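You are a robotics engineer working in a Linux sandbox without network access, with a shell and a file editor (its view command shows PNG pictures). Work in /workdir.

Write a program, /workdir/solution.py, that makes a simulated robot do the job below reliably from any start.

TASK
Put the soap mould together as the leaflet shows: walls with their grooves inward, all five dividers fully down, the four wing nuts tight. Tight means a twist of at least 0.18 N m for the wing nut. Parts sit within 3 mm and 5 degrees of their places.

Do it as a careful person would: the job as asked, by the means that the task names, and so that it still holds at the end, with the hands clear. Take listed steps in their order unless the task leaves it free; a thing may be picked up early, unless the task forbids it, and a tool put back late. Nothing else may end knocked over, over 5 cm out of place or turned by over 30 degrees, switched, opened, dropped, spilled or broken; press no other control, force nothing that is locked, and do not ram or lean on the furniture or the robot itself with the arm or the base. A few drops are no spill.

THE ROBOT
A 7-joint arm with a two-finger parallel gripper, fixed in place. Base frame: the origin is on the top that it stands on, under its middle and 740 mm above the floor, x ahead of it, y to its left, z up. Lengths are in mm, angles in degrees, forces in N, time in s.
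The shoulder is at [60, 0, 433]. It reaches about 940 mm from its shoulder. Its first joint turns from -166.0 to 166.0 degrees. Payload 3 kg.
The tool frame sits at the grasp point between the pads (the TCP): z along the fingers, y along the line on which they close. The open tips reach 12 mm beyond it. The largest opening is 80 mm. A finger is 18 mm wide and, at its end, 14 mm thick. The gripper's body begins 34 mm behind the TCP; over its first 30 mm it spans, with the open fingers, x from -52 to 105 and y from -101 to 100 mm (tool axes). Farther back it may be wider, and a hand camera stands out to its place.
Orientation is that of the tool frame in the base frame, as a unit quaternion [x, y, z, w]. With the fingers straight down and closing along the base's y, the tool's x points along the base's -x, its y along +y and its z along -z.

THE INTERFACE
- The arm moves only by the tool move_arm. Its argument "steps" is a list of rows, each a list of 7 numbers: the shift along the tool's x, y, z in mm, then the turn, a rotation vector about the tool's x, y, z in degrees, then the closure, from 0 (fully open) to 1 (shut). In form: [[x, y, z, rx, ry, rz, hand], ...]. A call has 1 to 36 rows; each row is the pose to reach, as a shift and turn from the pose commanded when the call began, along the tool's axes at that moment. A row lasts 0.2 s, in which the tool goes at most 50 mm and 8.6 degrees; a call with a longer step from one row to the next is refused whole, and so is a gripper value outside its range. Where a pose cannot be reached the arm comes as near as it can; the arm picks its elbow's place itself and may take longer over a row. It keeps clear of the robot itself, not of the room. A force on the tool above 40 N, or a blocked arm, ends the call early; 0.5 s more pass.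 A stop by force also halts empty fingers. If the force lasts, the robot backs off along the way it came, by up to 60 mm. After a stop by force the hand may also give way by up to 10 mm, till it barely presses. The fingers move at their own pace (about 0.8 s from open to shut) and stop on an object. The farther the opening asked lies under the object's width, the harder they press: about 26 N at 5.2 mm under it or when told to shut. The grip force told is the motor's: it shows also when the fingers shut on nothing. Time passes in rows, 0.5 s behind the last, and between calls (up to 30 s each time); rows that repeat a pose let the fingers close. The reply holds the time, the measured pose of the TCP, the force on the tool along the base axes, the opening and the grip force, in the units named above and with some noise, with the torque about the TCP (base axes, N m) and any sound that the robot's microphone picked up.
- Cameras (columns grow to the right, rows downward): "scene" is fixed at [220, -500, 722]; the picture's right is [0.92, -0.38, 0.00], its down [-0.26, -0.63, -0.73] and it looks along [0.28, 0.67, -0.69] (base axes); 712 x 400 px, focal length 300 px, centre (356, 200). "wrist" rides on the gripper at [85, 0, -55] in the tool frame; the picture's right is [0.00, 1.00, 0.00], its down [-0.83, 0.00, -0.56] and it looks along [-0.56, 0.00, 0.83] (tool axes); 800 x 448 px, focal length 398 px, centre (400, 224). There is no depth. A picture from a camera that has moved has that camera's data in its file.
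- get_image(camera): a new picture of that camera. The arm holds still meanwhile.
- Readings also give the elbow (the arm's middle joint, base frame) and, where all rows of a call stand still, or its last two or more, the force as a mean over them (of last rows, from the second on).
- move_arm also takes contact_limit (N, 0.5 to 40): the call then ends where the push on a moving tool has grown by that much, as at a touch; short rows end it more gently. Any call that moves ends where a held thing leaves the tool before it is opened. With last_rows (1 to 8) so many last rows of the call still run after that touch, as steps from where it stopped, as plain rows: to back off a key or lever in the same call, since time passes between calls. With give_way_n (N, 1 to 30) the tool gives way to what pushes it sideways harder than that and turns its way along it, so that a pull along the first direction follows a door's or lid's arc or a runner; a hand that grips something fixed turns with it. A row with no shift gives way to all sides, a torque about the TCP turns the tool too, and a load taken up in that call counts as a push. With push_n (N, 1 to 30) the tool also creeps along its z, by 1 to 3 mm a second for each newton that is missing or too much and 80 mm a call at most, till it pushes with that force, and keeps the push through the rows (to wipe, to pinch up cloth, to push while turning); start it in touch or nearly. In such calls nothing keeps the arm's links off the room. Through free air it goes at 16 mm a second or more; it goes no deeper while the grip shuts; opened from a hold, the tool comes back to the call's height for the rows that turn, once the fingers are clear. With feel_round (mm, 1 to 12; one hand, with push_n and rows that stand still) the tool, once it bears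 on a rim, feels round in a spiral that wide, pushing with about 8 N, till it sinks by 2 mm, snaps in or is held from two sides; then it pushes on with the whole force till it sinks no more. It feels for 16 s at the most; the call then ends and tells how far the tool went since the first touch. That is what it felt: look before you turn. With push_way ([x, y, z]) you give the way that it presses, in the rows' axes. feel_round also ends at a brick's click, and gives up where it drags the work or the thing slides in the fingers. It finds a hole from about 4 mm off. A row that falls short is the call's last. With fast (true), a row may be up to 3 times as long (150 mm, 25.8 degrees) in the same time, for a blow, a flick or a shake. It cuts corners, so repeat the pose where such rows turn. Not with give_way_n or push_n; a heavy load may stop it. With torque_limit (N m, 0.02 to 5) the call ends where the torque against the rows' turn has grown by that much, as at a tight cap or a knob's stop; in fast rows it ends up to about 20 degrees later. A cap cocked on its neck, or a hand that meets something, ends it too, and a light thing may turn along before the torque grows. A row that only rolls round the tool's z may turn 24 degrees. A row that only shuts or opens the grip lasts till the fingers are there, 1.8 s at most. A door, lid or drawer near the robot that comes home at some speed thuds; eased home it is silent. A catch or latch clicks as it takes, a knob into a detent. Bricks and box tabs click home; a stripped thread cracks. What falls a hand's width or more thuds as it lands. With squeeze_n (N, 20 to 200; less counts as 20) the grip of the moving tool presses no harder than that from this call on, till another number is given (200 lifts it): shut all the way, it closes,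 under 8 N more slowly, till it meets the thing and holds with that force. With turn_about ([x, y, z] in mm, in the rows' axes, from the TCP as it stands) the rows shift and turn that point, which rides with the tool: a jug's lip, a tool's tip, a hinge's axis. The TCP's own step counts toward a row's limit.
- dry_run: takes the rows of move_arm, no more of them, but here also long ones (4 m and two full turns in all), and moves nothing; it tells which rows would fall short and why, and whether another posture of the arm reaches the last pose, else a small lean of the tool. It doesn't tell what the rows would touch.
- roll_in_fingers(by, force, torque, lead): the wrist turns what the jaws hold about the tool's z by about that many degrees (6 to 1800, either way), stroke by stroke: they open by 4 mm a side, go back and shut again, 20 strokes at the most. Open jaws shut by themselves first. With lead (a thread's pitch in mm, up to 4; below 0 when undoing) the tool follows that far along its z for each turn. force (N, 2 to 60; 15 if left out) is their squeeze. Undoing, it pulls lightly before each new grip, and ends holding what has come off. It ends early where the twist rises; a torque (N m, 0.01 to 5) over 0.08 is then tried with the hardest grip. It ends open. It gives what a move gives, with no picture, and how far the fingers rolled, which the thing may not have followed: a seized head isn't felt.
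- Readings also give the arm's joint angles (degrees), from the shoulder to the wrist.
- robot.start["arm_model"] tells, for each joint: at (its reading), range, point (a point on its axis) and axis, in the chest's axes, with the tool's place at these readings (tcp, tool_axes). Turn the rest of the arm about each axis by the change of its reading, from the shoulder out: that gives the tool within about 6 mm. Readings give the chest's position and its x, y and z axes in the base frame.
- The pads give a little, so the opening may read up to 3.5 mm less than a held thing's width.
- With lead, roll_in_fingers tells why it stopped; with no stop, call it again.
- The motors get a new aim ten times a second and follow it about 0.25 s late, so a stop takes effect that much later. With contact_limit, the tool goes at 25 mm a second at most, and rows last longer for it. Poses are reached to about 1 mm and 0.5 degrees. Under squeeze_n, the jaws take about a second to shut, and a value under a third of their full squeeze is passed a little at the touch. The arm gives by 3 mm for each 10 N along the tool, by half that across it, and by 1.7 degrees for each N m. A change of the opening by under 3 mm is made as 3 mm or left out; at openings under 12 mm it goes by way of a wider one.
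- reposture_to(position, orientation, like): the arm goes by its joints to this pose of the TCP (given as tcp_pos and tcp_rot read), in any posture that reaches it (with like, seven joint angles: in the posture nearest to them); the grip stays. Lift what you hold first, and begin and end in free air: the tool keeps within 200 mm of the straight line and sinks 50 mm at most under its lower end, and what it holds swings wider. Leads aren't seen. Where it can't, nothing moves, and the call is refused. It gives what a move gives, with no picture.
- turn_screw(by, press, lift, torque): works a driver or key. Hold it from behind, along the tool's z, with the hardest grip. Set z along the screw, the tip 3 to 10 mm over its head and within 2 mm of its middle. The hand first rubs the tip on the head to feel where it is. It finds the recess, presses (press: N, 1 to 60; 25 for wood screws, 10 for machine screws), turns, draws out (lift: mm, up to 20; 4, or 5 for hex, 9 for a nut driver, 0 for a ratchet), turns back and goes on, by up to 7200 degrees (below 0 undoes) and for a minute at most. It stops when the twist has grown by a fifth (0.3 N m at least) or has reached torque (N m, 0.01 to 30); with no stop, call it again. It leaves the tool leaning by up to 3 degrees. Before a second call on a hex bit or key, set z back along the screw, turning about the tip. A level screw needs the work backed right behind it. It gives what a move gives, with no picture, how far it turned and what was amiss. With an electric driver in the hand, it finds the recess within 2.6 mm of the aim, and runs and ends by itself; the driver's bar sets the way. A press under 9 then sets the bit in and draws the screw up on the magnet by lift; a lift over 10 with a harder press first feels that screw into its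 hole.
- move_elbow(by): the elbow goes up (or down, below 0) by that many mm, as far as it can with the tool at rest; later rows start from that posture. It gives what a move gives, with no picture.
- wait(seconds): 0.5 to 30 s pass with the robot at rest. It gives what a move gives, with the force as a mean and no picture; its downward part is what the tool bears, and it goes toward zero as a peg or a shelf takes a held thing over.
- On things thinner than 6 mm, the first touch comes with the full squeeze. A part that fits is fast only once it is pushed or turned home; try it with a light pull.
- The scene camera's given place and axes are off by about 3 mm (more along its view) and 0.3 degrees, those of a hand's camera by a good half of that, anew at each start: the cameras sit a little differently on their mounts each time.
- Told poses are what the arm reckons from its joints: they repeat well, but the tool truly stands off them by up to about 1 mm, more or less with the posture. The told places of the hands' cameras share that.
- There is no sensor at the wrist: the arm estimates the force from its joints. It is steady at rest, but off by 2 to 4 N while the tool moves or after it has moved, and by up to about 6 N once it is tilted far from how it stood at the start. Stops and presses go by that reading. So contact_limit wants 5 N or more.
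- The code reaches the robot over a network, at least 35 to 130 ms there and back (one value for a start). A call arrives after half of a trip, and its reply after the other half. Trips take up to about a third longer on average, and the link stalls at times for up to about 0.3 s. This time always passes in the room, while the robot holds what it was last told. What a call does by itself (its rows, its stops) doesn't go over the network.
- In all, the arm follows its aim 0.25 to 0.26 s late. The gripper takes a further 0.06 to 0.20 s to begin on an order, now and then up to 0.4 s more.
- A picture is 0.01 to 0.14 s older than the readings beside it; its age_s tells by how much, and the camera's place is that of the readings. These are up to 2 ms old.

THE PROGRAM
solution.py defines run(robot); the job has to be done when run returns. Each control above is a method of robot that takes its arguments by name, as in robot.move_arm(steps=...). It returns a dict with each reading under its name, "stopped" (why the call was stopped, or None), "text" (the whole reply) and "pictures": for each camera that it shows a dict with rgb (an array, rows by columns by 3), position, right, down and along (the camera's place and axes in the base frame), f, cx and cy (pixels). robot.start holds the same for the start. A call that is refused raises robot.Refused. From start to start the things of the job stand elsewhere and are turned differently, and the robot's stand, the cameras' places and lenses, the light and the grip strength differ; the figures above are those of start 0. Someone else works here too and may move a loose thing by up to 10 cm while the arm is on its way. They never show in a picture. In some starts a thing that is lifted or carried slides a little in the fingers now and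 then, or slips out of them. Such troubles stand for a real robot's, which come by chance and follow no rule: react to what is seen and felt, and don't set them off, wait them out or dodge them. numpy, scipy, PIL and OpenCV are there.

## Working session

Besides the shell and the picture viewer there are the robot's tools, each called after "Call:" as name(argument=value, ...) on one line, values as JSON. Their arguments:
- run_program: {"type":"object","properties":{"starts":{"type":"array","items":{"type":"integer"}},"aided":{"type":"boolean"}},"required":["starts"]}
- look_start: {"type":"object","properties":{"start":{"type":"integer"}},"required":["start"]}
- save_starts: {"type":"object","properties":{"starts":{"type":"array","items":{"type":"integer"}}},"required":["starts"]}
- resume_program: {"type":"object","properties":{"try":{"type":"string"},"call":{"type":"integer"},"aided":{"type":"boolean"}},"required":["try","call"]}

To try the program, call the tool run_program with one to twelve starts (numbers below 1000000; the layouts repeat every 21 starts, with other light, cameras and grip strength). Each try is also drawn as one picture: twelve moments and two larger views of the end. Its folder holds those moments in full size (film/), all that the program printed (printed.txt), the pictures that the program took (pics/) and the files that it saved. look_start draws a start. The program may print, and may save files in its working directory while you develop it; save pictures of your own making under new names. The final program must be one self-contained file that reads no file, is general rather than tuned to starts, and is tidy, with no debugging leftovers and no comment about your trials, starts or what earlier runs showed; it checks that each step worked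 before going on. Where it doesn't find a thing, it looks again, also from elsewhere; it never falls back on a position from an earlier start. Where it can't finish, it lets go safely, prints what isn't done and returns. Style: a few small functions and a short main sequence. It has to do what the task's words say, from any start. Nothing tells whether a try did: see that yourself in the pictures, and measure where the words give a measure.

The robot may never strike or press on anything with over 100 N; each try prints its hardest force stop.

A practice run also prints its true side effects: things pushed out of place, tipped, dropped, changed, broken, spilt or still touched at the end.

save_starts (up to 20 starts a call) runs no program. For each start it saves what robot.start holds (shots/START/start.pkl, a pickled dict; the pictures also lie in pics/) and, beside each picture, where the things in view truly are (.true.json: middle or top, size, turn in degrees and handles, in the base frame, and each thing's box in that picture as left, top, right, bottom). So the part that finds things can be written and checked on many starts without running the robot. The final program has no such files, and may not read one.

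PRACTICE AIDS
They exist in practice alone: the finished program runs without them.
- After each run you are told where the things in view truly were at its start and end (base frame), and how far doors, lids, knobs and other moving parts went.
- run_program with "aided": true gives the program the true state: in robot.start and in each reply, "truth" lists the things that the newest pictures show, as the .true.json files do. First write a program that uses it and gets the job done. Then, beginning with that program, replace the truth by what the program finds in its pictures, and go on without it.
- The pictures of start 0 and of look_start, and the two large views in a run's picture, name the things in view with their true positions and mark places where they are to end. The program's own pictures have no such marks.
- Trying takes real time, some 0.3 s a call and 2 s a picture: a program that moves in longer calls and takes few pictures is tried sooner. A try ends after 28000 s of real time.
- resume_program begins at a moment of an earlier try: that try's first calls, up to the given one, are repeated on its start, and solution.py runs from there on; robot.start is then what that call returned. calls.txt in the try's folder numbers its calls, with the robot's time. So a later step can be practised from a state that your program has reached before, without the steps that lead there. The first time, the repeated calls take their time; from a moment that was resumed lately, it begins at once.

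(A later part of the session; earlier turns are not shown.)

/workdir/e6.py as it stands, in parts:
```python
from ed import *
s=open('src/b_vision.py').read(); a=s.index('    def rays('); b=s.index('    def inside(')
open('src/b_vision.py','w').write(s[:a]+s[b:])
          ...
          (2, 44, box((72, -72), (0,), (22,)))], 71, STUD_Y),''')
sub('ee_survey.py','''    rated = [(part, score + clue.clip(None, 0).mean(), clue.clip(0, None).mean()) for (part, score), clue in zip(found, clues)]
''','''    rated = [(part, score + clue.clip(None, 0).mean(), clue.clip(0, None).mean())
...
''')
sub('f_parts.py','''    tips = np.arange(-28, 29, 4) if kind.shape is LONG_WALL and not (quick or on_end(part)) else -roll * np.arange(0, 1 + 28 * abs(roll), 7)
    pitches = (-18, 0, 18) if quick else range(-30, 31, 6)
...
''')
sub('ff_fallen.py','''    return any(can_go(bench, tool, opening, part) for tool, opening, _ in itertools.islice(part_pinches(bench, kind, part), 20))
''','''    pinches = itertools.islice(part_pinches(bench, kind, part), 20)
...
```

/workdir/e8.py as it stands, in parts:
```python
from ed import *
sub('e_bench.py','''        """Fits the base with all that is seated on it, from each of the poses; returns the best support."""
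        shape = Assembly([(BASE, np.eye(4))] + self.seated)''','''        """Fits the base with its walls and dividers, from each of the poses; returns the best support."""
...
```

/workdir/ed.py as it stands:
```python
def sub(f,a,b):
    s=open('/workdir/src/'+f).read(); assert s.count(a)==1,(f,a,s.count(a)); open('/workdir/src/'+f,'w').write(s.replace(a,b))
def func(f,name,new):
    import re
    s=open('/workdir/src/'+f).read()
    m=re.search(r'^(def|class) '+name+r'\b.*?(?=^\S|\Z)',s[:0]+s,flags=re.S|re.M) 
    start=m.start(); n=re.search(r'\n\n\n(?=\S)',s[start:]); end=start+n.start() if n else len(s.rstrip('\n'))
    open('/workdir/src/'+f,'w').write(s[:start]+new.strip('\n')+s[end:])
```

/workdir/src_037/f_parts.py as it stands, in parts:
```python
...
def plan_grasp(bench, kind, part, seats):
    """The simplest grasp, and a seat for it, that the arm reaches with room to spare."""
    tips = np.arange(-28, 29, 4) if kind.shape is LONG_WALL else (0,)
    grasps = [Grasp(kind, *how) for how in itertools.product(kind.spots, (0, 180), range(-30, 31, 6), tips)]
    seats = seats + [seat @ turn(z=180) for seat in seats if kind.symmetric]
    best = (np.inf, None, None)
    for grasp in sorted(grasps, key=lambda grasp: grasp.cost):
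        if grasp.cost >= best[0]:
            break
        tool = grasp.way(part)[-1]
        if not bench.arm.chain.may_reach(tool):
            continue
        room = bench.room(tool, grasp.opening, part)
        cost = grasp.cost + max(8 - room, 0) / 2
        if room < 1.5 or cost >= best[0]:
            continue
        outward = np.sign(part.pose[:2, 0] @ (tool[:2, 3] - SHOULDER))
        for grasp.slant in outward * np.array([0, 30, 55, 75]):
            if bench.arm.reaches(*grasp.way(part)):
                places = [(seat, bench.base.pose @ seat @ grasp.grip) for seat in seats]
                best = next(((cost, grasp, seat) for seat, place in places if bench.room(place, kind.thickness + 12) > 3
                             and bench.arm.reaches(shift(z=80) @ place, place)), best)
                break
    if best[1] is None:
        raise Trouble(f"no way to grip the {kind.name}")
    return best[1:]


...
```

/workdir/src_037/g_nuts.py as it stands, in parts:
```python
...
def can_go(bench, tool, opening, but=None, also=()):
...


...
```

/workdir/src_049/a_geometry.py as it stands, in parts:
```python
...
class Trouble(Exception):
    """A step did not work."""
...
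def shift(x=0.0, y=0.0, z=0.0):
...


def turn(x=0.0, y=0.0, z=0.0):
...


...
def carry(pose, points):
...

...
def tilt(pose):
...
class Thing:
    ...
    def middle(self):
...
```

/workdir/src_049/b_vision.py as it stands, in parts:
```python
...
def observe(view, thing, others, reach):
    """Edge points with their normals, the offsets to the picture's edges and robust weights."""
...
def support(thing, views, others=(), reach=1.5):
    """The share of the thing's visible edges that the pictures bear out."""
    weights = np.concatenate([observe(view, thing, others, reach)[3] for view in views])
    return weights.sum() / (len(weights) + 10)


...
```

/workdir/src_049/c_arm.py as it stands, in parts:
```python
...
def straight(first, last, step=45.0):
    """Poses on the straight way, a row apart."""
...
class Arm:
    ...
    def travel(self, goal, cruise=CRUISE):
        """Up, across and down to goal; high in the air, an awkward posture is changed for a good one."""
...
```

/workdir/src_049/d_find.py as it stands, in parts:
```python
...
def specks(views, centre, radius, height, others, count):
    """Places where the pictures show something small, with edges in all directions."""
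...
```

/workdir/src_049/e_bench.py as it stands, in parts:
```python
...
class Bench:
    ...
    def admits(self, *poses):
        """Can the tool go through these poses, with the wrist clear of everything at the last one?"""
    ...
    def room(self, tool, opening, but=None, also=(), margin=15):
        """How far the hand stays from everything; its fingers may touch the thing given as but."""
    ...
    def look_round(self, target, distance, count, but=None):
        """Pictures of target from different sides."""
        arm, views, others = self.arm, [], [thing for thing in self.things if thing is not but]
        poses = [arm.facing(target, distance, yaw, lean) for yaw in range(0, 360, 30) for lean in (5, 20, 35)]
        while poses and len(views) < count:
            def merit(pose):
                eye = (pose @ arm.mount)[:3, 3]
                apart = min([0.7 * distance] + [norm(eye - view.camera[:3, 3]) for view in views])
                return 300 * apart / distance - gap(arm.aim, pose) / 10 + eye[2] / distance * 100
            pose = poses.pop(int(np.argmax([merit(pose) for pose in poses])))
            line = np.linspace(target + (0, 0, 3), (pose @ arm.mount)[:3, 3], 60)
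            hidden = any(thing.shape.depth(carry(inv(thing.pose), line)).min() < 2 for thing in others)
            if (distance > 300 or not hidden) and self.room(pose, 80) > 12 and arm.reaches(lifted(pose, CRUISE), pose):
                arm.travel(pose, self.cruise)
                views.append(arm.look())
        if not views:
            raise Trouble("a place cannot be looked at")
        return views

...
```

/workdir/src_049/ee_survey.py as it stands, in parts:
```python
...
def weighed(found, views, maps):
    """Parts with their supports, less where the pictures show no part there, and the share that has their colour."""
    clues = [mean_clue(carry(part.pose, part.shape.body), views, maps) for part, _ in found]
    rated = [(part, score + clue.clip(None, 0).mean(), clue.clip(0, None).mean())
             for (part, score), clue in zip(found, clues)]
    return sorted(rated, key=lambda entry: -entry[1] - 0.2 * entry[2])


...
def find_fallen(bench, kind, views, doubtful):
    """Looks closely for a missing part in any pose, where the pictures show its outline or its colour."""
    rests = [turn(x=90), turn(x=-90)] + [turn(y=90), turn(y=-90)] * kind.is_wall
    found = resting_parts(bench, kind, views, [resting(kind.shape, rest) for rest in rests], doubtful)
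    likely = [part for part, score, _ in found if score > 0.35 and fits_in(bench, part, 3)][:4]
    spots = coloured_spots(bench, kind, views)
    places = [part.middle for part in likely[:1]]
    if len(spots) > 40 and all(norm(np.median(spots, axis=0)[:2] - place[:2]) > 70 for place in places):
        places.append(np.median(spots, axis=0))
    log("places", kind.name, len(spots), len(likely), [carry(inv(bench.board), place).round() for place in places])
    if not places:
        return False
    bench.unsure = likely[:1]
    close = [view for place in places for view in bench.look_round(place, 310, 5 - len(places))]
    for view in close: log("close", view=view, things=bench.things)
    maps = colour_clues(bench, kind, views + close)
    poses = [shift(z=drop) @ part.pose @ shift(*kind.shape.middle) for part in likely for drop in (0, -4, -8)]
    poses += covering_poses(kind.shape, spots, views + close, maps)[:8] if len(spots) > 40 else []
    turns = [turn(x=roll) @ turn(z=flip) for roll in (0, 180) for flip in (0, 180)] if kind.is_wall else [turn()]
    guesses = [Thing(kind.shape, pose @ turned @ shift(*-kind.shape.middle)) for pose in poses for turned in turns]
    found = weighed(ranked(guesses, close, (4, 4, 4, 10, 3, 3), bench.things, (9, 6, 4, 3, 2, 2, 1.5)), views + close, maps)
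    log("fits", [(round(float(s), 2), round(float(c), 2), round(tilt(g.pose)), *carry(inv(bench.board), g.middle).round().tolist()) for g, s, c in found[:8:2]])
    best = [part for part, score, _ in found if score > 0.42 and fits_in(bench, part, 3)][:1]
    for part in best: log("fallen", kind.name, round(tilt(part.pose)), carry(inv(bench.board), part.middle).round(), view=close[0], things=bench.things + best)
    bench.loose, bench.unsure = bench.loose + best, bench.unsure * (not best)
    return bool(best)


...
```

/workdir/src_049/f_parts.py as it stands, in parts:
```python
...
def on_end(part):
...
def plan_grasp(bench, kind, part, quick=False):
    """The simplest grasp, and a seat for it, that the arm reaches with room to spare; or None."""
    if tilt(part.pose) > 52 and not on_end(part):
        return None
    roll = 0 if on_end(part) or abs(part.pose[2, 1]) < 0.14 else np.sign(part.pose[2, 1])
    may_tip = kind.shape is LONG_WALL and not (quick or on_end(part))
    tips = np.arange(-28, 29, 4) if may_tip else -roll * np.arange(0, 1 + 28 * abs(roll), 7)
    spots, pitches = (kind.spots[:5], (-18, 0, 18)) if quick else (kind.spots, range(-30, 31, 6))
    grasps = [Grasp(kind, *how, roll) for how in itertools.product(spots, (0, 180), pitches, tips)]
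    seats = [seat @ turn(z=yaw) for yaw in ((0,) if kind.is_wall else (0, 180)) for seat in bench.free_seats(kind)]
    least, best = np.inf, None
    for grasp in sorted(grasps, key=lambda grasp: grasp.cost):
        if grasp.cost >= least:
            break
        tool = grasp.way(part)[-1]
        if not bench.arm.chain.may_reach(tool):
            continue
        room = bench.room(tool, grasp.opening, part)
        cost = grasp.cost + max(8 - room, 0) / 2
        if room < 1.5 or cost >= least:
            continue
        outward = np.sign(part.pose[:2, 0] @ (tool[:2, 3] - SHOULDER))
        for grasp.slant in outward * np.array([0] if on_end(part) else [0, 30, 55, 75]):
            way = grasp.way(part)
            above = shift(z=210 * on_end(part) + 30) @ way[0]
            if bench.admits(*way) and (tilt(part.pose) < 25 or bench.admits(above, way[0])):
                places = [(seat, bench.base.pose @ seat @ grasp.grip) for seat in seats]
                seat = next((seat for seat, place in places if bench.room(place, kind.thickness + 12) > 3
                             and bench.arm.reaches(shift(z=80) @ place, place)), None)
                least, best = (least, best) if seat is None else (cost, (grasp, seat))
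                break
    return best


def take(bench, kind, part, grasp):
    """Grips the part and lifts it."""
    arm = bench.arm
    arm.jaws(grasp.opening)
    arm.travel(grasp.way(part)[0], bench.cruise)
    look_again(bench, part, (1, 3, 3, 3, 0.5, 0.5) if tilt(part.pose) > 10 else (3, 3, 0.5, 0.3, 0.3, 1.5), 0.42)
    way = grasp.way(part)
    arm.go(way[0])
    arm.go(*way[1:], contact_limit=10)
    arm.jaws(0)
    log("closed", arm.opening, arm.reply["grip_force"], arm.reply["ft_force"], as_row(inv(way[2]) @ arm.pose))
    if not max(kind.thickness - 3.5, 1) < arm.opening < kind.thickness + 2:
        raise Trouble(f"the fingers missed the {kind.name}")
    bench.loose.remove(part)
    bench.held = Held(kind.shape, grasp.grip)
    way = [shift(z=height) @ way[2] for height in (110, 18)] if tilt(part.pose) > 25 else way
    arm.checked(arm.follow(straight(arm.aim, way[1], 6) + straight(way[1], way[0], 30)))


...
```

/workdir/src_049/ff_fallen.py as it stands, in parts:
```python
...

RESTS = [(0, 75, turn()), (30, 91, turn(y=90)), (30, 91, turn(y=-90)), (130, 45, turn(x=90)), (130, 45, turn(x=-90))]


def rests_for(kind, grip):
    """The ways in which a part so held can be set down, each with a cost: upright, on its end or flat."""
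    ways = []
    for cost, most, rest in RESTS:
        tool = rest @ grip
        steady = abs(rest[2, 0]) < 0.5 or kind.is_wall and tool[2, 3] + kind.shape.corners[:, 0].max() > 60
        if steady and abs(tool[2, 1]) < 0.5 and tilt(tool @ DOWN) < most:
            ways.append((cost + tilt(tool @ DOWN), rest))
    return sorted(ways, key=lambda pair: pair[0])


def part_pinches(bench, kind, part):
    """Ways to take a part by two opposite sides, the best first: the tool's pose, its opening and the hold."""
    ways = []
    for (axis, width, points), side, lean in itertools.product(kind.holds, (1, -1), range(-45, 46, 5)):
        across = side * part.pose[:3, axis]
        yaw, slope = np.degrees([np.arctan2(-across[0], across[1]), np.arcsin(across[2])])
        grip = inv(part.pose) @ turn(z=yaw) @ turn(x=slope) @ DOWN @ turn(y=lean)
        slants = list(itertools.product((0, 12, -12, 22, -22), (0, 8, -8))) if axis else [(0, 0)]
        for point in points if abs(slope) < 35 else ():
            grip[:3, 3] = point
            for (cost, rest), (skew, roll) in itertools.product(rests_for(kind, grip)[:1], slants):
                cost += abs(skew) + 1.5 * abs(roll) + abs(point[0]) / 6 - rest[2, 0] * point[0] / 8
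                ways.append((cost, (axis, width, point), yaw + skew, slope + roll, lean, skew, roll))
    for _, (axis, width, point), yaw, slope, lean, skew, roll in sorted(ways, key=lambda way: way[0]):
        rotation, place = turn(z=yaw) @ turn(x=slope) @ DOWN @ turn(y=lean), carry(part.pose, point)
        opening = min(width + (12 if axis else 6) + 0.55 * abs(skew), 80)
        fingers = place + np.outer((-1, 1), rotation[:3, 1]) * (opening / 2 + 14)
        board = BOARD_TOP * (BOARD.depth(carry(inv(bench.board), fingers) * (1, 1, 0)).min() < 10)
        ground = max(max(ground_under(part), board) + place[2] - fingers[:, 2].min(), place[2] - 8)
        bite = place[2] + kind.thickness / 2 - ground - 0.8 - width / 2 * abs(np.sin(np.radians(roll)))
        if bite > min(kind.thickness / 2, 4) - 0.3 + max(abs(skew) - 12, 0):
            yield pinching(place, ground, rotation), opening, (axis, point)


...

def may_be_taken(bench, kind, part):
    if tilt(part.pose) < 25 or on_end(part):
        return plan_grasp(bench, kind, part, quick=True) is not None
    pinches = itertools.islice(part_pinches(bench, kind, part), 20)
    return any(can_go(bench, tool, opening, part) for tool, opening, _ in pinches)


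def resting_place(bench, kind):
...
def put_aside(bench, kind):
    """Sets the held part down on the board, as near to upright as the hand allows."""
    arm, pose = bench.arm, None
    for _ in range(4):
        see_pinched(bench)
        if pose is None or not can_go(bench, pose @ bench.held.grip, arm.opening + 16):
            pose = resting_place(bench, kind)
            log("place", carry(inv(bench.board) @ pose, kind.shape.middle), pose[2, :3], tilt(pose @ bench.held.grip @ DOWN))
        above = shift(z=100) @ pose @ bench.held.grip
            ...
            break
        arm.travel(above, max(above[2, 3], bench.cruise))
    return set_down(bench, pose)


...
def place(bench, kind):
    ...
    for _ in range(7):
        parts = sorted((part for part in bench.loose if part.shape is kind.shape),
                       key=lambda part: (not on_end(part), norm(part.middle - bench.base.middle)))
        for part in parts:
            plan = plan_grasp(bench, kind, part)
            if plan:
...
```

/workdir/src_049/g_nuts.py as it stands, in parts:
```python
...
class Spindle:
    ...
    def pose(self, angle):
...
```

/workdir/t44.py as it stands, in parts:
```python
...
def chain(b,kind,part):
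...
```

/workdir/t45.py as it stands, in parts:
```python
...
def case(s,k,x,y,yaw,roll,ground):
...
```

```bash
cd /workdir; cat > e.py <<'EOF'
from ed import *
func('f_parts.py','on_end','''
def stage(pose):
    """0 for a part that stands upright, 1 for one on its end, 2 for one that lies."""
    return 0 if tilt(pose) < 25 else 1 if abs(pose[2, 0]) > 0.7 else 2
''')
sub('f_parts.py','''    if tilt(part.pose) > 52 and not on_end(part):
        return None
    roll = 0 if on_end(part) or abs(part.pose[2, 1]) < 0.14 else np.sign(part.pose[2, 1])
    may_tip = kind.shape is LONG_WALL and not (quick or on_end(part))
''','''    if tilt(part.pose) > 52:
        return None
    roll = 0 if abs(part.pose[2, 1]) < 0.14 else np.sign(part.pose[2, 1])
    may_tip = kind.shape is LONG_WALL and not quick
''')
sub('f_parts.py','''        for grasp.slant in outward * np.array([0] if on_end(part) else [0, 30, 55, 75]):
            way = grasp.way(part)
            above = shift(z=210 * on_end(part) + 30) @ way[0]
            if bench.admits(*way) and (tilt(part.pose) < 25 or bench.admits(above, way[0])):
''','''        for grasp.slant in outward * np.array([0, 30, 55, 75]):
            way = grasp.way(part)
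            if bench.admits(*way) and (not stage(part.pose) or bench.admits(shift(z=30) @ way[0], way[0]) and all(
                    bench.room(pose, grasp.opening, part) > 1.5 for pose in straight(tool, way[0], 20))):
''')
sub('f_parts.py','''if tilt(part.pose) > 25 else way''','''if stage(part.pose) else way''')
sub('ff_fallen.py','''RESTS = [(0, 75, turn()), (30, 91, turn(y=90)), (30, 91, turn(y=-90)), (130, 45, turn(x=90)), (130, 45, turn(x=-90))]''',
'''RESTS = [turn(), turn(y=90), turn(y=-90), turn(x=90), turn(x=-90)]''')
func('ff_fallen.py','rests_for','''
def rests_for(kind, grip):
    """The ways in which a part so held can be set down, each with a cost: upright, on its end or flat."""
    ways = []
    for rest in RESTS:
        tool = rest @ grip
        steady = stage(rest) != 1 or kind.is_wall and tool[2, 3] + kind.shape.corners[:, 0].max() > 60
        if steady and abs(tool[2, 1]) < 0.5 and tilt(tool @ DOWN) < 62:
            ways.append((70 * stage(rest) + tilt(tool @ DOWN), rest))
    return sorted(ways, key=lambda pair: pair[0])
''')
sub('ff_fallen.py','''def part_pinches(bench, kind, part):
    """Ways to take a part by two opposite sides, the best first: the tool's pose, its opening and the hold."""
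    ways = []
    for (axis, width, points), side, lean in itertools.product(kind.holds, (1, -1), range(-45, 46, 5)):
''','''def part_pinches(bench, kind, part, quick=False):
    """Ways to take a part by two opposite sides, the best first: the tool's pose, its opening and the hold."""
    ways, leans = [], (-55, -40, 40, 55) if quick else range(-60, 61, 5)
    for (axis, width, points), side, lean in itertools.product(kind.holds, (1, -1), leans):
''')
sub('ff_fallen.py','''(0, 8, -8))) if axis else [(0, 0)]''','''(0, 8, -8))) if axis and not quick else [(0, 0)]''')
sub('ff_fallen.py','''                ways.append((cost, (axis, width, point), yaw + skew, slope + roll, lean, skew, roll))
''','''                if not quick or stage(rest) < stage(part.pose):
                    ways.append((cost, (axis, width, point), yaw + skew, slope + roll, lean, skew, roll))
''')
func('ff_fallen.py','may_be_taken','''
def may_be_taken(bench, kind, part):
    """Could the part be taken from there, for its seat or for the next step toward upright?"""
    if not stage(part.pose):
        return plan_grasp(bench, kind, part, quick=True) is not None
    return any(can_go(bench, tool, opening, part) for tool, opening, _ in part_pinches(bench, kind, part, quick=True))
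''')
sub('ff_fallen.py','''        arm.travel(above, max(above[2, 3], bench.cruise))
''','''        swing = norm(carry(inv(bench.held.grip), kind.shape.corners), axis=1).max()
        arm.travel(above, max(above[2, 3], bench.cruise, swing + 95 if gap(arm.aim, above) > 50 else 0))
''')
sub('ff_fallen.py','''        parts = sorted((part for part in bench.loose if part.shape is kind.shape),
                       key=lambda part: (not on_end(part), norm(part.middle - bench.base.middle)))
''','''        parts = sorted((part for part in bench.loose if part.shape is kind.shape),
                       key=lambda part: norm(part.middle - bench.base.middle))
        parts = [part for part in parts if stage(part.pose) == 1] or parts
''')
sub('e_bench.py','''        if not views:
            raise Trouble("a place cannot be looked at")
''','')
sub('e_bench.py','''"""Pictures of target from different sides."""''','''"""Pictures of target from different sides, as many as can be had up to count."""''')
sub('b_vision.py','''    weights = np.concatenate([observe(view, thing, others, reach)[3] for view in views])''','''    weights = np.concatenate([[]] + [observe(view, thing, others, reach)[3] for view in views])''')
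sub('ee_survey.py','''    if not places:
        return False
    bench.unsure = likely[:1]
    close = [view for place in places for view in bench.look_round(place, 310, 5 - len(places))]
''','''    bench.unsure = likely[:1]
    close = [view for place in places for view in bench.look_round(place, 310, 5 - len(places))]
    if not close:
        return False
''')
sub('ee_survey.py','''key=lambda entry: -entry[1] - 0.2 * entry[2])''','''key=lambda entry: -entry[1] - 0.2 * entry[2] - 0.02 * entry[0].pose[2, 2])''')
EOF
python e.py; sed -n 1,40p src/g_nuts.py; time python t54.py
```

```text
# ---------------------------------------------------------------- wing nuts

WING_TIPS = np.array([0.0, 0.0, 11.5])
WING_SPAN = 32.0


def look_at_nut(bench, nut):
    """Measures the nut from close by."""
    others = [thing for thing in bench.things if thing is not nut]
    views = bench.look_round(nut.middle, 220, 3, nut)
    spots = specks(views, nut.middle, 40, nut.middle[2], others, 1)
    found, score = fit_nut(spots[0][0], views, others) if spots else (None, 0)
    log("nut", score, found and (found.middle - nut.middle, tilt(found.pose), found.pose[2, 0]), view=views[-1], things=[found or nut])
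    if score < 0.33:
        raise Trouble("a wing nut is not where it was")
    nut.pose = found.pose


def upright_pinch(bench, nut):
    """The tool's pose that takes a standing nut by its wing tips beside the finished mould, or None."""
    also = [Thing(kind.shape, bench.base.pose @ seat) for kind in KINDS for seat in bench.free_seats(kind)]
    tools = [shift(*carry(nut.pose, (0, 0, 15.5))) @ turn(z=heading(nut.pose) + yaw) @ DOWN for yaw in (90, -90)]
    tools.sort(key=lambda tool: -bench.room(tool, 44, nut, also))
    return next((tool for tool in tools if tilt(nut.pose) < 12 and can_go(bench, tool, 44, nut, also)), None)


def least_tilt(grip):
    """How near to upright a nut so held can come on the board, before the hand touches it."""
    return tilt(grip @ DOWN) - (35 if grip[2, 0] < 0 else 46)


def tip_pinches(nut, worst=180):
    """Tool poses that take a lying nut by its wing tips, those first that let it be stood up."""
    ways = [turn(z=heading(nut.pose) + yaw) @ DOWN @ turn(y=lean) for yaw in (90, -90) for lean in range(-34, 48, 3)]
    ways = [(least_tilt(inv(nut.pose) @ way), way) for way in ways]
    for least, way in sorted(ways, key=lambda pair: max(pair[0], 22) + tilt(pair[1] @ DOWN) / 20):
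        if least < worst and abs(nut.pose[2, 0]) < 0.26 and tilt(nut.pose) > 12:
            yield pinching(carry(nut.pose, WING_TIPS), ground_under(nut), way)
(2, 0, 400, 110, 75.7, 95, 0) long wall [900.   5.  11.] [10. -2. -1.]
   NO PINCH 0.8s
   sweep (array([-104.,   23.,   20.]), 14, array([-78.,  20.,   0.])) 0s
(2, 0, 383, 114, 90, 90, 0) long wall [883.   9.   9.] [10. -0.  0.]
   NO PINCH 0.7s
   sweep (array([-104.,   23.,   10.]), 14, array([-80.,   0.,   0.])) 0s
(2, 0, 383, 114, 90, -90, 0) long wall [883.   9.   9.] [-10.   0.   0.]
   NO PINCH 0.7s
   sweep (array([-104.,  -23.,   34.]), 14, array([-80.,   0.,   0.])) 0s
(1, 1, -204, -16, 0, 113, 8) end wall [371. -47.  20.] [-0. -9. -4.]
   NO PINCH 0.4s
   sweep (array([ 0., 15., 16.]), 0, array([-13.,   8.,   0.])) 3s
(1, 1, -204, -16, 0, -113, 8) end wall [371. -47.  20.] [ 0.  9. -4.]
   NO PINCH 0.4s
   sweep (array([ -0., -15.,  16.]), 0, array([-13.,   8.,   0.])) 3s
(4, 1, -234, -51, 0, 90, 20) end wall [370.  77.  24.] [  0. -10.   0.]
   pinch 2 [-52.   0.  22.] open 64 lean 50 turn 14 0.5s -> [ 30. 137.  66.] [-1.  0.  0.] lean 41 2.1s
   pinch 1 (-35, 0, 37) open 20 lean 60 turn 0 0.1s -> [ 30. 162.  23.] [0. 0. 1.] lean 30 0.1s
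   take [ 0.  0. 37.] lean 0 0.0s
(4, 1, -255, -4, 0, -48, 8) end wall [322.  96.  26.] [0. 7. 7.]
   NO PINCH 0.8s
   sweep (array([-86.,  -8.,  29.]), 36, array([59.,  0.,  0.])) 0s
real	0m14.707s
user	0m14.215s
sys	0m0.267s
```

```bash
cd /workdir; cat > e.py <<'EOF'
from ed import *
sub('g_nuts.py','''    spots = specks(views, nut.middle, 40, nut.middle[2], others, 1)
''','''    spots = views and specks(views, nut.middle, 40, nut.middle[2], others, 1)
''')
sub('g_nuts.py','view=views[-1], things=[found or nut]','view=views[-1] if views else None, things=[found or nut]')
EOF
python e.py; time python t44.py; cat > t58.py <<'EOF'
from t45 import *
from t44 import chain
for c in [(2,0,320,120,80,90,8),(2,0,300,114,90,90,8),(2,0,300,114,90,-90,8),(9,0,260,60,90,90,8),(9,0,260,60,90,-90,8),(0,1,-255,-60,0,90,20),(8,1,-255,-60,0,-90,20),(10,1,-255,-10,0,90,20),(13,1,-255,-10,0,-90,20),(17,1,-255,-60,0,90,20)]:
    b,kind,part=case(*c); print(c,kind.name,part.middle,flush=True); chain(b,kind,part)
EOF
time python t58.py
```

```text
(2, 0, 400, 110, 75.7, 95, 0) long wall [900.   5.  11.]
   NO PINCH 0.9s
(17, 0, 300, 35, 90, -90, 8) long wall [850. 180.  17.]
   pinch 2 [-108.    0.   22.] open 57 lean 31 turn 8 0.4s -> [  0. 137. 122.] [-1.  0.  0.] lean 60 0.1s
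   pinch 1 (0, 0, 40) open 30 lean 60 turn 0 0.1s -> [-60. 187.  22.] [0. 0. 1.] lean 30 0.2s
   take [ 0.  0. 40.] lean 0 0.2s
(4, 0, 300, 35, 90, 90, 8) long wall [686. 516.  17.]
   pinch 2 [108.   0.  22.] open 64 lean 17 turn 14 1.0s -> [ 30. 187.   9.] [0. 1. 0.] lean 14 0.2s
   pinch 2 [84.  0. 22.] open 57 lean 40 turn 0 0.3s -> [ 60. 137. 122.] [1. 0. 0.] lean 50 0.1s
   pinch 1 (0, 0, 40) open 30 lean 60 turn 0 0.1s -> [ 30. 187.  22.] [0. 0. 1.] lean 30 0.2s
   take [ 0.  0. 40.] lean 0 0.2s
(4, 1, -255, -58, 0, 90, 20) end wall [360.  58.  24.]
   pinch 2 [ 0.  0. 22.] open 57 lean 36 turn 8 0.5s -> [ 60. 137.  66.] [1. 0. 0.] lean 55 0.5s
   pinch 1 (0, 0, 37) open 20 lean 60 turn 0 0.1s -> [ 30. 162.  22.] [0. 0. 1.] lean 30 0.1s
   take [ 0.  0. 37.] lean 0 0.1s
(15, 1, -255, -58, 0, -90, 20) end wall [  58. -289.   24.]
   pinch 2 [ 0.  0. 22.] open 57 lean 36 turn 8 0.4s -> [ 90. 137.  66.] [1. 0. 0.] lean 55 0.1s
   pinch 1 (35, 0, 37) open 20 lean 60 turn 0 0.1s -> [ 90. 162.  22.] [0. 0. 1.] lean 30 0.1s
   take [-15.   0.  37.] lean 0 0.1s
(4, 2, 255, 30, 90, 90, 8) long divider [658. 481.  10.]
   pinch 2 [24.  0. 30.] open 73 lean 0 turn 0 0.1s -> [240. 162.   2.] [0. 1. 0.] lean 0 1.5s
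   pinch 0 [-24.   0.  53.] open 34 lean 30 turn 0 0.1s -> [ 30. 112.  30.] [0. 0. 1.] lean 60 0.1s
   take [24.  0. 50.] lean 0 0.2s
(15, 2, 195, 30, 90, -90, 20) long divider [ 438. -545.   22.]
   pinch 0 [-24.   0.  53.] open 34 lean 0 turn 0 0.1s -> [ 90. 162.   2.] [ 0. -1.  0.] lean 0 0.1s
   pinch 0 [24.  0. 53.] open 34 lean 45 turn 0 0.1s -> [150. 162.  30.] [0. 0. 1.] lean 45 0.5s
   take [ 0.  0. 37.] lean 0 0.0s
(4, 3, -255, 140, 0, -90, 8) cross divider [220. 198.  10.]
   pinch 2 (0, 0, 30.5) open 73 lean 20 turn 0 0.2s -> [150. 162.   2.] [ 0. -1.  0.] lean 20 0.5s
   pinch 0 (0, 0, 53) open 34 lean 45 turn 0 0.0s -> [  0. 162.  30.] [0. 0. 1.] lean 45 0.7s
   take [ 0.  0. 50.] lean 0 0.0s
(15, 3, -255, 40, 0, 90, 20) cross divider [ 127. -219.   22.]
   pinch 0 (0, 0, 53) open 34 lean 50 turn 0 0.0s -> [120. 162.  31.] [0. 0. 1.] lean 40 0.6s
   take [ 0.  0. 50.] lean 0 0.0s
(1, 3, -255, 40, 0, 40, 8) cross divider [375.  29.  32.]
   take [ 0.  0. 50.] lean 28 0.9s
(2, 0, 320, 120, 80, 90, 8) long wall [820.  15.  17.]
   pinch 2 [-12.   0.  22.] open 57 lean 36 turn 8 0.3s -> [120. 137. 122.] [-1.  0.  0.] lean 55 0.6s
   pinch 1 (-48, 0, 35) open 37 lean 60 turn 12 1.0s -> [ 90. 187.  22.] [0. 0. 1.] lean 30 0.2s
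   take [ 0.  0. 40.] lean 0 0.2s
(2, 0, 300, 114, 90, 90, 8) long wall [800.   9.  17.]
   pinch 2 [84.  0. 22.] open 57 lean 35 turn 0 0.2s -> [120. 137. 122.] [1. 0. 0.] lean 55 0.1s
   pinch 1 (0, 0, 40) open 30 lean 60 turn 0 0.1s -> [120. 162.  22.] [0. 0. 1.] lean 30 0.1s
   take [ 0.  0. 40.] lean 8 0.3s
(2, 0, 300, 114, 90, -90, 8) long wall [800.   9.  17.]
   pinch 2 [84.  0. 22.] open 57 lean 35 turn 0 0.2s -> [120. 137. 122.] [1. 0. 0.] lean 55 1.2s
   pinch 1 (0, 0, 40) open 30 lean 60 turn 0 0.1s -> [120. 162.  22.] [0. 0. 1.] lean 30 0.1s
   take [ 0.  0. 40.] lean 8 0.3s
(9, 0, 260, 60, 90, 90, 8) long wall [760. 255.  17.]
   pinch 2 [84.  0. 22.] open 57 lean 0 turn 0 0.9s -> [-30. 187.   9.] [0. 1. 0.] lean 0 0.2s
   pinch 2 [84.  0. 22.] open 57 lean 45 turn 0 0.2s -> [  0. 137. 122.] [1. 0. 0.] lean 45 0.1s
   pinch 1 (0, 0, 40) open 30 lean 60 turn 0 0.1s -> [-30. 187.  22.] [0. 0. 1.] lean 30 0.2s
   take [ 0.  0. 40.] lean 0 0.2s
(9, 0, 260, 60, 90, -90, 8) long wall [760. 255.  17.]
   pinch 2 [84.  0. 22.] open 57 lean 0 turn 0 1.0s -> [-30. 187.   9.] [ 0. -1.  0.] lean 0 0.2s
   pinch 2 [84.  0. 22.] open 57 lean 45 turn 0 0.1s -> [  0. 137. 122.] [1. 0. 0.] lean 45 0.4s
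   pinch 1 (48, 0, 35) open 37 lean 60 turn 12 0.9s -> [-30. 187.  22.] [0. 0. 1.] lean 30 0.2s
   take [ 0.  0. 40.] lean 0 0.2s
(0, 1, -255, -60, 0, 90, 20) end wall [ 245. -165.   24.]
   pinch 2 [ 0.  0. 22.] open 57 lean 36 turn 8 0.4s -> [ 90. 137.  66.] [1. 0. 0.] lean 55 0.2s
   pinch 1 (0, 0, 37) open 20 lean 60 turn 0 0.1s -> [ 90. 162.  22.] [0. 0. 1.] lean 30 0.1s
   take [15.  0. 37.] lean 6 0.0s
(8, 1, -255, -60, 0, -90, 20) end wall [245. 135.  24.]
   pinch 2 [ 0.  0. 22.] open 57 lean 36 turn 8 0.4s -> [-30. 112.  66.] [1. 0. 0.] lean 55 0.1s
   pinch 1 (0, 0, 37) open 20 lean 60 turn 0 0.1s -> [-30. 162.  22.] [0. 0. 1.] lean 30 0.1s
   take [ 0.  0. 37.] lean 0 0.0s
(10, 1, -255, -10, 0, 90, 20) end wall [245. 185.  24.]
   NO PINCH 3.7s
(13, 1, -255, -10, 0, -90, 20) end wall [245. 185.  24.]
   NO PINCH 4.0s
(17, 1, -255, -60, 0, 90, 20) end wall [295.  85.  24.]
   pinch 2 [ 0.  0. 22.] open 57 lean 36 turn 8 0.4s -> [-30. 137.  66.] [1. 0. 0.] lean 55 0.1s
   pinch 1 (0, 0, 37) open 20 lean 60 turn 0 0.1s -> [-30. 162.  22.] [0. 0. 1.] lean 30 0.1s
   take [ 0.  0. 37.] lean 0 0.0s
real	0m13.358s
user	0m13.142s
sys	0m0.211s

real	0m21.142s
user	0m20.990s
sys	0m0.153s
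```

```bash
cd /workdir; cat > e.py <<'EOF'
from ed import *
sub('ff_fallen.py','''                cost += abs(skew) + 1.5 * abs(roll) + abs(point[0]) / 6 - rest[2, 0] * point[0] / 8
''','''                cost += abs(skew) + 1.5 * abs(roll) + 1.3 * max(abs(lean) - 45, 0) + abs(point[0]) / 6
                cost -= rest[2, 0] * point[0] / 8 + min(part.pose[2, 0] * point[0], 50) / 4
''')
EOF
python e.py; time python t58.py | grep -v "^(" | head -30; cp scen_drop.py solution.py
```

```text
   pinch 2 [-12.   0.  22.] open 57 lean 36 turn 8 0.3s -> [120. 137. 122.] [-1.  0.  0.] lean 55 0.2s
   pinch 1 (-48, 0, 40) open 30 lean 46 turn 8 0.6s -> [ 90. 187.  22.] [0. 0. 1.] lean 45 0.2s
   take [ 0.  0. 40.] lean 0 0.2s
   pinch 2 [84.  0. 22.] open 57 lean 35 turn 0 0.2s -> [120. 137. 122.] [1. 0. 0.] lean 55 0.1s
   pinch 1 (48, 0, 40) open 30 lean 45 turn 0 0.2s -> [ 90. 187.  22.] [0. 0. 1.] lean 45 0.2s
   take [ 0.  0. 40.] lean 0 0.2s
   pinch 2 [84.  0. 22.] open 57 lean 35 turn 0 0.2s -> [120. 137. 122.] [1. 0. 0.] lean 55 1.2s
   pinch 1 (48, 0, 40) open 30 lean 45 turn 0 0.2s -> [ 90. 187.  22.] [0. 0. 1.] lean 45 0.2s
   take [ 0.  0. 40.] lean 0 0.2s
   pinch 2 [84.  0. 22.] open 57 lean 0 turn 0 1.0s -> [-30. 187.   9.] [0. 1. 0.] lean 0 0.3s
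   pinch 2 [84.  0. 22.] open 57 lean 45 turn 0 0.1s -> [  0. 137. 122.] [1. 0. 0.] lean 45 0.1s
   pinch 1 (48, 0, 40) open 30 lean 45 turn 0 0.1s -> [-30. 187.  22.] [0. 0. 1.] lean 45 0.2s
   take [ 0.  0. 40.] lean 0 0.2s
   pinch 2 [84.  0. 22.] open 57 lean 0 turn 0 1.0s -> [-30. 187.   9.] [ 0. -1.  0.] lean 0 0.3s
   pinch 2 [84.  0. 22.] open 57 lean 45 turn 0 0.1s -> [  0. 137. 122.] [1. 0. 0.] lean 45 0.1s
   pinch 1 (48, 0, 40) open 30 lean 45 turn 0 0.2s -> [-30. 187.  22.] [0. 0. 1.] lean 45 0.2s
   take [ 0.  0. 40.] lean 0 0.2s
   pinch 2 [ 0.  0. 22.] open 57 lean 36 turn 8 0.3s -> [ 90. 137.  66.] [1. 0. 0.] lean 55 0.2s
   pinch 1 (52, 0, 37) open 20 lean 45 turn 0 0.1s -> [ 90. 162.  22.] [0. 0. 1.] lean 45 0.1s
   take [15.  0. 37.] lean 6 0.0s
   pinch 2 [ 0.  0. 22.] open 57 lean 36 turn 8 0.3s -> [-30. 112.  66.] [1. 0. 0.] lean 55 0.1s
   pinch 1 (52, 0, 37) open 20 lean 45 turn 0 0.1s -> [-30. 162.  22.] [0. 0. 1.] lean 45 0.1s
   take [ 0.  0. 37.] lean 0 0.0s
   NO PINCH 4.0s
   NO PINCH 3.9s
   pinch 2 [ 0.  0. 22.] open 57 lean 36 turn 8 0.3s -> [-30. 137.  66.] [1. 0. 0.] lean 55 0.1s
   pinch 1 (52, 0, 37) open 20 lean 45 turn 0 0.1s -> [-30. 162.  22.] [0. 0. 1.] lean 45 0.1s
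   take [ 0.  0. 37.] lean 0 0.0s
real	0m19.563s
user	0m19.282s
sys	0m0.229s
```

```bash
cd /workdir; sed -n '44,75p' runs/049_start17/log.txt | grep -v "^speck\|close\|^follow\|^mount" | cut -c1-250; cat brief.py
```

```text
marks 0.71 [0.19 0.05 0.24] 0.02 [ 0.39  0.01 -0.13]
[8] held 0.71 [ 0.19  0.01  0.05 -0.12  0.24  0.01] False
[9] mould 0.76 [ 0.51  0.1   0.04  0.   -0.02 -0.02]
marks 0.70 [0.21 0.05 0.2 ] 0.01 [ 0.39  0.03 -0.16]
[10] held 0.70 [ 0.21  0.    0.05 -0.13  0.2   0.02] False
[11] mould 0.69 [ 0.47  0.15  0.03  0.02 -0.    0.01]
down 0 stopped in row 1 [-0.34  0.31  0.25 -0.01 -0.2   0.04] [-0.6, -0.3, 1.8]
[12] seated 0.76 [ 0.43  0.04  0.04  0.15  0.05 -0.07] 0.14
hold 2 [108.    0.   22.5] 57.00 10.47 [108.5    5.13  24.1   97.93  -3.7   -4.26]
[13] again 0.80 [-0.47 -0.31  0.3   0.24 -0.03 -0.01]
touch -0.25 [-1.06  1.24  0.44  0.13  0.24  0.16]
pinched 46.50 25.80
[14] swung 0.78 [-16.75   0.16  10.61   0.17  34.75   0.02]
place [ -0. 137. 122.] [ 1. -0. -0.] 50.52
[15] swung 0.76 [ -2.42  -0.59   8.32   0.01 -60.12  -0.11]
TROUBLE place there is no free spot for the long wall 261.20 [552.1 279.5 357.3] 44.90
STILL HELD
[16] swung 0.82 [ -4.1   -0.96   4.91   0.02 -37.62  -0.1 ]
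found cross divider 0.82 0.72 0 [-256.   64.   30.]
found cross divider 0.79 0.70 0 [-256.  109.   30.]
found cross divider 0.79 0.69 0 [-256.   19.   30.]
found long divider 0.82 0.73 0 [173.  33.  30.]
found long divider 0.79 0.72 0 [219.  33.  31.]
found end wall 0.81 0.69 1 [-256.  -29.   22.]
found end wall 0.77 0.68 0 [-256.  -77.   21.]
places long wall 599 4 [array([  1., 141.,  21.])]
import sys,glob,re
skip=('speck','marks','mould','held ','follow','mount','base','closed','pregrasp','seated','down 0','touch','low ','nut ','stud','started','twists','set down','close','cover','fits','places','doubt','lowered','again','swung')
for d in sorted(glob.glob(f'runs/{sys.argv[1]}*')):
    print('==',d); seen=set()
    for i,l in enumerate(open(d+'/log.txt').read().split('\n')):
        b=re.sub(r'^\[\d+\] ','',l)
        if b.startswith(skip) or not b: continue
        if b.startswith('found'):
            w=b[:b.index('[')].split()
            if int(w[-1])<5 and float(w[-2])>0.55: continue
        if b.startswith('spots') and int(b.split()[3])<40: continue
        key=re.sub(r'[-\d. ]+','',l)
        if b.startswith(('TROUBLE',)) and ('injected' in b or key in seen and len(sys.argv)<3): continue
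        if 'INJ' in b: seen=set()
        seen.add(key)
        print(i+1,re.sub(r'the arm was stopped: stopped in row|; the commanded pose is now the measured one|\.0\b','',re.sub(' +',' ',l))[:130])
```

Call:
run_program(starts=[2,0,8,10,13,17])

```text
start 2: the program ran to its end; ended at 1451 s after 595 calls; force stops 0; side effects: none; picture: runs/050_start2/film.png
truly, at the start (base frame, mm): long wall middle [900.0, 5.0, 13.0], turned 79.0 degrees; end wall middle [245.0, -137.0, 31.0], turned 180.0 degrees; long wall middle [776.0, -34.0, 31.0], turned -83.0 degrees; end wall middle [245.0, -185.0, 31.0], turned 180.0 degrees; long divider middle [718.0, -75.0, 39.0], turned -90.0 degrees; long divider middle [673.0, -75.0, 39.0], turned -90.0 degrees; cross divider middle [245.0, -89.0, 39.0], turned 180.0 degrees; cross divider middle [245.0, -44.0, 39.0], turned 180.0 degrees; cross divider middle [245.0, 1.0, 39.0], turned 180.0 degrees; wing nut middle [510.0, 75.0, 14.0], turned 83.0 degrees; wing nut middle [707.0, 71.0, 13.0], turned -121.0 degrees; wing nut middle [640.0, 77.0, 13.0], turned 102.0 degrees; wing nut middle [439.0, 34.0, 13.0], turned -115.0 degrees; soap mould board middle [500.0, -50.0, 10.0], turned 180.0 degrees; mould base middle [500.0, -105.0, 48.0], turned 180.0 degrees
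truly, at the end (base frame, mm): long wall middle [501.0, -33.0, 51.0], turned 180.0 degrees; end wall middle [620.0, 26.0, 74.0], turned 38.0 degrees; long wall middle [501.0, -177.0, 51.0], turned 180.0 degrees; end wall middle [600.0, -106.0, 51.0], turned 90.0 degrees; long divider middle [718.0, -75.0, 39.0], turned -90.0 degrees; long divider middle [673.0, -75.0, 39.0], turned -90.0 degrees; cross divider middle [652.0, 21.0, 74.0], turned 94.0 degrees; cross divider middle [245.0, -44.0, 39.0], turned -180.0 degrees; cross divider middle [245.0, 1.0, 39.0], turned -180.0 degrees; wing nut middle [510.0, 75.0, 14.0], turned 83.0 degrees; wing nut middle [439.0, 34.0, 13.0], turned -115.0 degrees; soap mould board middle [500.0, -50.0, 10.0], turned -180.0 degrees; mould base middle [500.0, -105.0, 48.0], turned 180.0 degrees; leaflet middle [503.0, -412.0, 133.0], turned -178.0 degrees
FAILED end wall a part is not where it was

start 0: the program ran to its end; ended at 1064 s after 429 calls; force stops 0; side effects: none; picture: runs/050_start0/film.png
truly, at the start (base frame, mm): long wall middle [874.0, -16.0, 29.0], turned 123.0 degrees; end wall middle [245.0, -137.0, 31.0], turned -180.0 degrees; long wall middle [770.0, -75.0, 31.0], turned -90.0 degrees; end wall middle [245.0, -185.0, 31.0], turned -180.0 degrees; long divider middle [718.0, -75.0, 39.0], turned -90.0 degrees; long divider middle [673.0, -75.0, 39.0], turned -90.0 degrees; cross divider middle [245.0, -89.0, 39.0], turned 180.0 degrees; cross divider middle [245.0, -44.0, 39.0], turned -180.0 degrees; cross divider middle [245.0, 1.0, 39.0], turned -180.0 degrees; wing nut middle [402.0, 22.0, 14.0], turned 172.0 degrees; wing nut middle [365.0, 58.0, 13.0], turned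 -124.0 degrees; wing nut middle [595.0, 63.0, 13.0], turned -171.0 degrees; soap mould board middle [500.0, -50.0, 10.0], turned -180.0 degrees; mould base middle [500.0, -105.0, 48.0], turned -180.0 degrees
truly, at the end (base frame, mm): long wall middle [500.0, -33.0, 51.0], turned -180.0 degrees; end wall middle [599.0, -105.0, 51.0], turned 90.0 degrees; long wall middle [501.0, -177.0, 51.0], turned 0.0 degrees; end wall middle [463.0, -233.0, 4.0], turned -179.0 degrees; long divider middle [718.0, -75.0, 39.0], turned -90.0 degrees; long divider middle [673.0, -75.0, 39.0], turned -90.0 degrees; cross divider middle [245.0, -89.0, 39.0], turned -180.0 degrees; cross divider middle [245.0, -44.0, 39.0], turned -180.0 degrees; cross divider middle [245.0, 1.0, 39.0], turned -180.0 degrees; wing nut middle [403.0, 21.0, 14.0], turned 172.0 degrees; wing nut middle [365.0, 58.0, 13.0], turned -124.0 degrees; wing nut middle [595.0, 63.0, 13.0], turned -171.0 degrees; soap mould board middle [500.0, -50.0, 10.0], turned -180.0 degrees; mould base middle [500.0, -105.0, 48.0], turned -180.0 degrees; leaflet middle [531.0, -426.0, 133.0], turned -175.0 degrees
FAILED end wall a end wall is missing or cannot be gripped

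start 8: the program ran to its end; ended at 1285 s after 529 calls; force stops 0; side effects: mould cross0 on the floor; mould long0 is still touched; mould long1 is still touched; picture: runs/050_start8/film.png
truly, at the start (base frame, mm): long wall middle [853.0, 245.0, 31.0], turned 104.0 degrees; end wall middle [245.0, 163.0, 31.0], turned 180.0 degrees; long wall middle [770.0, 225.0, 31.0], turned -90.0 degrees; end wall middle [245.0, 115.0, 31.0], turned 180.0 degrees; long divider middle [718.0, 225.0, 39.0], turned -90.0 degrees; long divider middle [673.0, 225.0, 39.0], turned -90.0 degrees; cross divider middle [245.0, 211.0, 39.0], turned 180.0 degrees; cross divider middle [245.0, 256.0, 39.0], turned -180.0 degrees; cross divider middle [245.0, 301.0, 39.0], turned -180.0 degrees; wing nut middle [397.0, 369.0, 14.0], turned -162.0 degrees; wing nut middle [600.0, 319.0, 14.0], turned 161.0 degrees; wing nut middle [386.0, 323.0, 13.0], turned 32.0 degrees; wing nut middle [517.0, 391.0, 13.0], turned -177.0 degrees
truly, at the end (base frame, mm): long wall middle [501.0, 267.0, 51.0], turned 180.0 degrees; end wall middle [402.0, 195.0, 51.0], turned 90.0 degrees; long wall middle [501.0, 123.0, 51.0], turned 0.0 degrees; end wall middle [599.0, 195.0, 51.0], turned 90.0 degrees; long divider middle [717.0, 225.0, 40.0], turned -90.0 degrees; long divider middle [711.0, 232.0, 39.0], turned -90.0 degrees; cross divider middle [245.0, 258.0, 39.0], turned 180.0 degrees; cross divider middle [245.0, 301.0, 39.0], turned 180.0 degrees; wing nut middle [396.0, 369.0, 14.0], turned -162.0 degrees; wing nut middle [601.0, 319.0, 14.0], turned 161.0 degrees; wing nut middle [386.0, 323.0, 13.0], turned 32.0 degrees; wing nut middle [517.0,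 391.0, 13.0], turned -177.0 degrees; mould base middle [500.0, 195.0, 48.0], turned 180.0 degrees; soap mould board middle [500.0, 250.0, 10.0], turned 180.0 degrees; leaflet middle [507.0, -79.0, 133.0], turned 170.0 degrees
FAILED long divider the fingers missed the long divider

start 10: the program ran to its end; ended at 1247 s after 598 calls; force stops 0; side effects: none; picture: runs/050_start10/film.png
truly, at the start (base frame, mm): long wall middle [850.0, 244.0, 31.0], turned -84.0 degrees; end wall middle [245.0, 163.0, 31.0], turned 180.0 degrees; long wall middle [770.0, 225.0, 31.0], turned -90.0 degrees; end wall middle [245.0, 115.0, 31.0], turned 180.0 degrees; long divider middle [718.0, 225.0, 39.0], turned -90.0 degrees; long divider middle [673.0, 225.0, 39.0], turned -90.0 degrees; cross divider middle [245.0, 211.0, 39.0], turned 180.0 degrees; cross divider middle [245.0, 256.0, 39.0], turned -180.0 degrees; cross divider middle [245.0, 301.0, 39.0], turned -180.0 degrees; wing nut middle [463.0, 400.0, 14.0], turned 2.0 degrees; wing nut middle [485.0, 312.0, 14.0], turned 11.0 degrees; wing nut middle [627.0, 380.0, 13.0], turned -46.0 degrees; wing nut middle [563.0, 402.0, 13.0], turned -166.0 degrees; leaflet middle [479.0, -141.0, 133.0], turned 173.0 degrees; mould base middle [500.0, 195.0, 48.0], turned 180.0 degrees; soap mould board middle [500.0, 250.0, 10.0], turned -180.0 degrees
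truly, at the end (base frame, mm): long wall middle [501.0, 123.0, 51.0], turned 0.0 degrees; end wall middle [402.0, 196.0, 51.0], turned -90.0 degrees; long wall middle [501.0, 267.0, 51.0], turned -180.0 degrees; end wall middle [600.0, 196.0, 51.0], turned 90.0 degrees; long divider middle [501.0, 174.0, 59.0], turned -180.0 degrees; long divider middle [501.0, 217.0, 59.0], turned -180.0 degrees; cross divider middle [453.0, 195.0, 59.0], turned 90.0 degrees; cross divider middle [501.0, 195.0, 59.0], turned -90.0 degrees; cross divider middle [549.0, 195.0, 59.0], turned -90.0 degrees; wing nut middle [464.0, 400.0, 14.0], turned 2.0 degrees; wing nut middle [486.0, 312.0, 14.0], turned 11.0 degrees; wing nut middle [627.0, 380.0, 13.0], turned -46.0 degrees; wing nut middle [563.0, 402.0, 13.0], turned -165.0 degrees; mould base middle [500.0, 195.0, 48.0], turned -180.0 degrees; soap mould board middle [500.0, 250.0, 10.0], turned 180.0 degrees
OK

start 13: the program ran to its end; ended at 1285 s after 489 calls; force stops 1, the hardest at 43 N; side effects: none; picture: runs/050_start13/film.png
truly, at the start (base frame, mm): long wall middle [857.0, 196.0, 31.0], turned -73.0 degrees; end wall middle [245.0, 163.0, 31.0], turned 180.0 degrees; long wall middle [770.0, 225.0, 31.0], turned -90.0 degrees; end wall middle [245.0, 115.0, 31.0], turned 180.0 degrees; long divider middle [718.0, 225.0, 39.0], turned -90.0 degrees; long divider middle [673.0, 225.0, 39.0], turned -90.0 degrees; cross divider middle [245.0, 211.0, 39.0], turned 180.0 degrees; cross divider middle [245.0, 256.0, 39.0], turned -180.0 degrees; cross divider middle [245.0, 301.0, 39.0], turned -180.0 degrees; wing nut middle [528.0, 344.0, 14.0], turned -94.0 degrees; wing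 nut middle [402.0, 388.0, 14.0], turned 80.0 degrees; wing nut middle [579.0, 397.0, 13.0], turned -43.0 degrees; wing nut middle [526.0, 392.0, 13.0], turned 177.0 degrees; soap mould board middle [500.0, 250.0, 10.0], turned -180.0 degrees; mould base middle [500.0, 195.0, 48.0], turned 180.0 degrees
truly, at the end (base frame, mm): long wall middle [500.0, 123.0, 51.0], turned 0.0 degrees; end wall middle [323.0, 221.0, 41.0], turned 172.0 degrees; long wall middle [501.0, 267.0, 51.0], turned 180.0 degrees; end wall middle [600.0, 195.0, 51.0], turned 90.0 degrees; long divider middle [718.0, 225.0, 39.0], turned -90.0 degrees; long divider middle [673.0, 225.0, 39.0], turned -90.0 degrees; cross divider middle [244.0, 209.0, 39.0], turned 180.0 degrees; cross divider middle [245.0, 256.0, 39.0], turned 180.0 degrees; cross divider middle [245.0, 301.0, 39.0], turned 180.0 degrees; wing nut middle [528.0, 345.0, 14.0], turned -94.0 degrees; wing nut middle [401.0, 388.0, 14.0], turned 80.0 degrees; wing nut middle [579.0, 397.0, 13.0], turned -43.0 degrees; wing nut middle [526.0, 392.0, 13.0], turned 177.0 degrees; mould base middle [500.0, 195.0, 48.0], turned 180.0 degrees; leaflet middle [452.0, -83.0, 133.0], turned 173.0 degrees; soap mould board middle [500.0, 250.0, 10.0], turned 180.0 degrees
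FAILED end wall a end wall is missing or cannot be gripped

start 17: the program ran to its end; ended at 1258 s after 520 calls; force stops 0; side effects: none; picture: runs/050_start17/film.png
truly, at the start (base frame, mm): long wall middle [899.0, 172.0, 31.0], turned 91.0 degrees; end wall middle [295.0, 113.0, 31.0], turned 180.0 degrees; long wall middle [820.0, 175.0, 31.0], turned -90.0 degrees; end wall middle [295.0, 65.0, 31.0], turned 180.0 degrees; long divider middle [768.0, 175.0, 39.0], turned -90.0 degrees; long divider middle [723.0, 175.0, 39.0], turned -90.0 degrees; cross divider middle [295.0, 161.0, 39.0], turned 180.0 degrees; cross divider middle [295.0, 206.0, 39.0], turned -180.0 degrees; cross divider middle [295.0, 251.0, 39.0], turned -180.0 degrees; wing nut middle [494.0, 289.0, 14.0], turned -55.0 degrees; wing nut middle [513.0, 356.0, 12.0], turned -106.0 degrees; wing nut middle [461.0, 355.0, 13.0], turned -56.0 degrees; wing nut middle [693.0, 300.0, 13.0], turned 88.0 degrees
truly, at the end (base frame, mm): long wall middle [551.0, 218.0, 51.0], turned 180.0 degrees; end wall middle [650.0, 145.0, 51.0], turned 90.0 degrees; long wall middle [551.0, 74.0, 51.0], turned 0.0 degrees; end wall middle [453.0, 146.0, 51.0], turned -90.0 degrees; long divider middle [552.0, 125.0, 59.0], turned 180.0 degrees; long divider middle [741.0, 171.0, 18.0], turned -90.0 degrees; cross divider middle [295.0, 161.0, 39.0], turned -180.0 degrees; cross divider middle [295.0, 206.0, 39.0], turned -180.0 degrees; cross divider middle [295.0, 251.0, 39.0], turned -180.0 degrees; wing nut middle [494.0, 290.0, 14.0], turned -55.0 degrees; wing nut middle [513.0, 356.0, 12.0], turned -106.0 degrees; wing nut middle [460.0, 355.0, 12.0],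 turned -60.0 degrees; wing nut middle [693.0, 300.0, 13.0], turned 88.0 degrees; soap mould board middle [550.0, 200.0, 10.0], turned -180.0 degrees; mould base middle [550.0, 145.0, 48.0], turned 180.0 degrees; leaflet middle [546.0, -158.0, 133.0], turned -177.0 degrees
FAILED long divider the fingers missed a part
```

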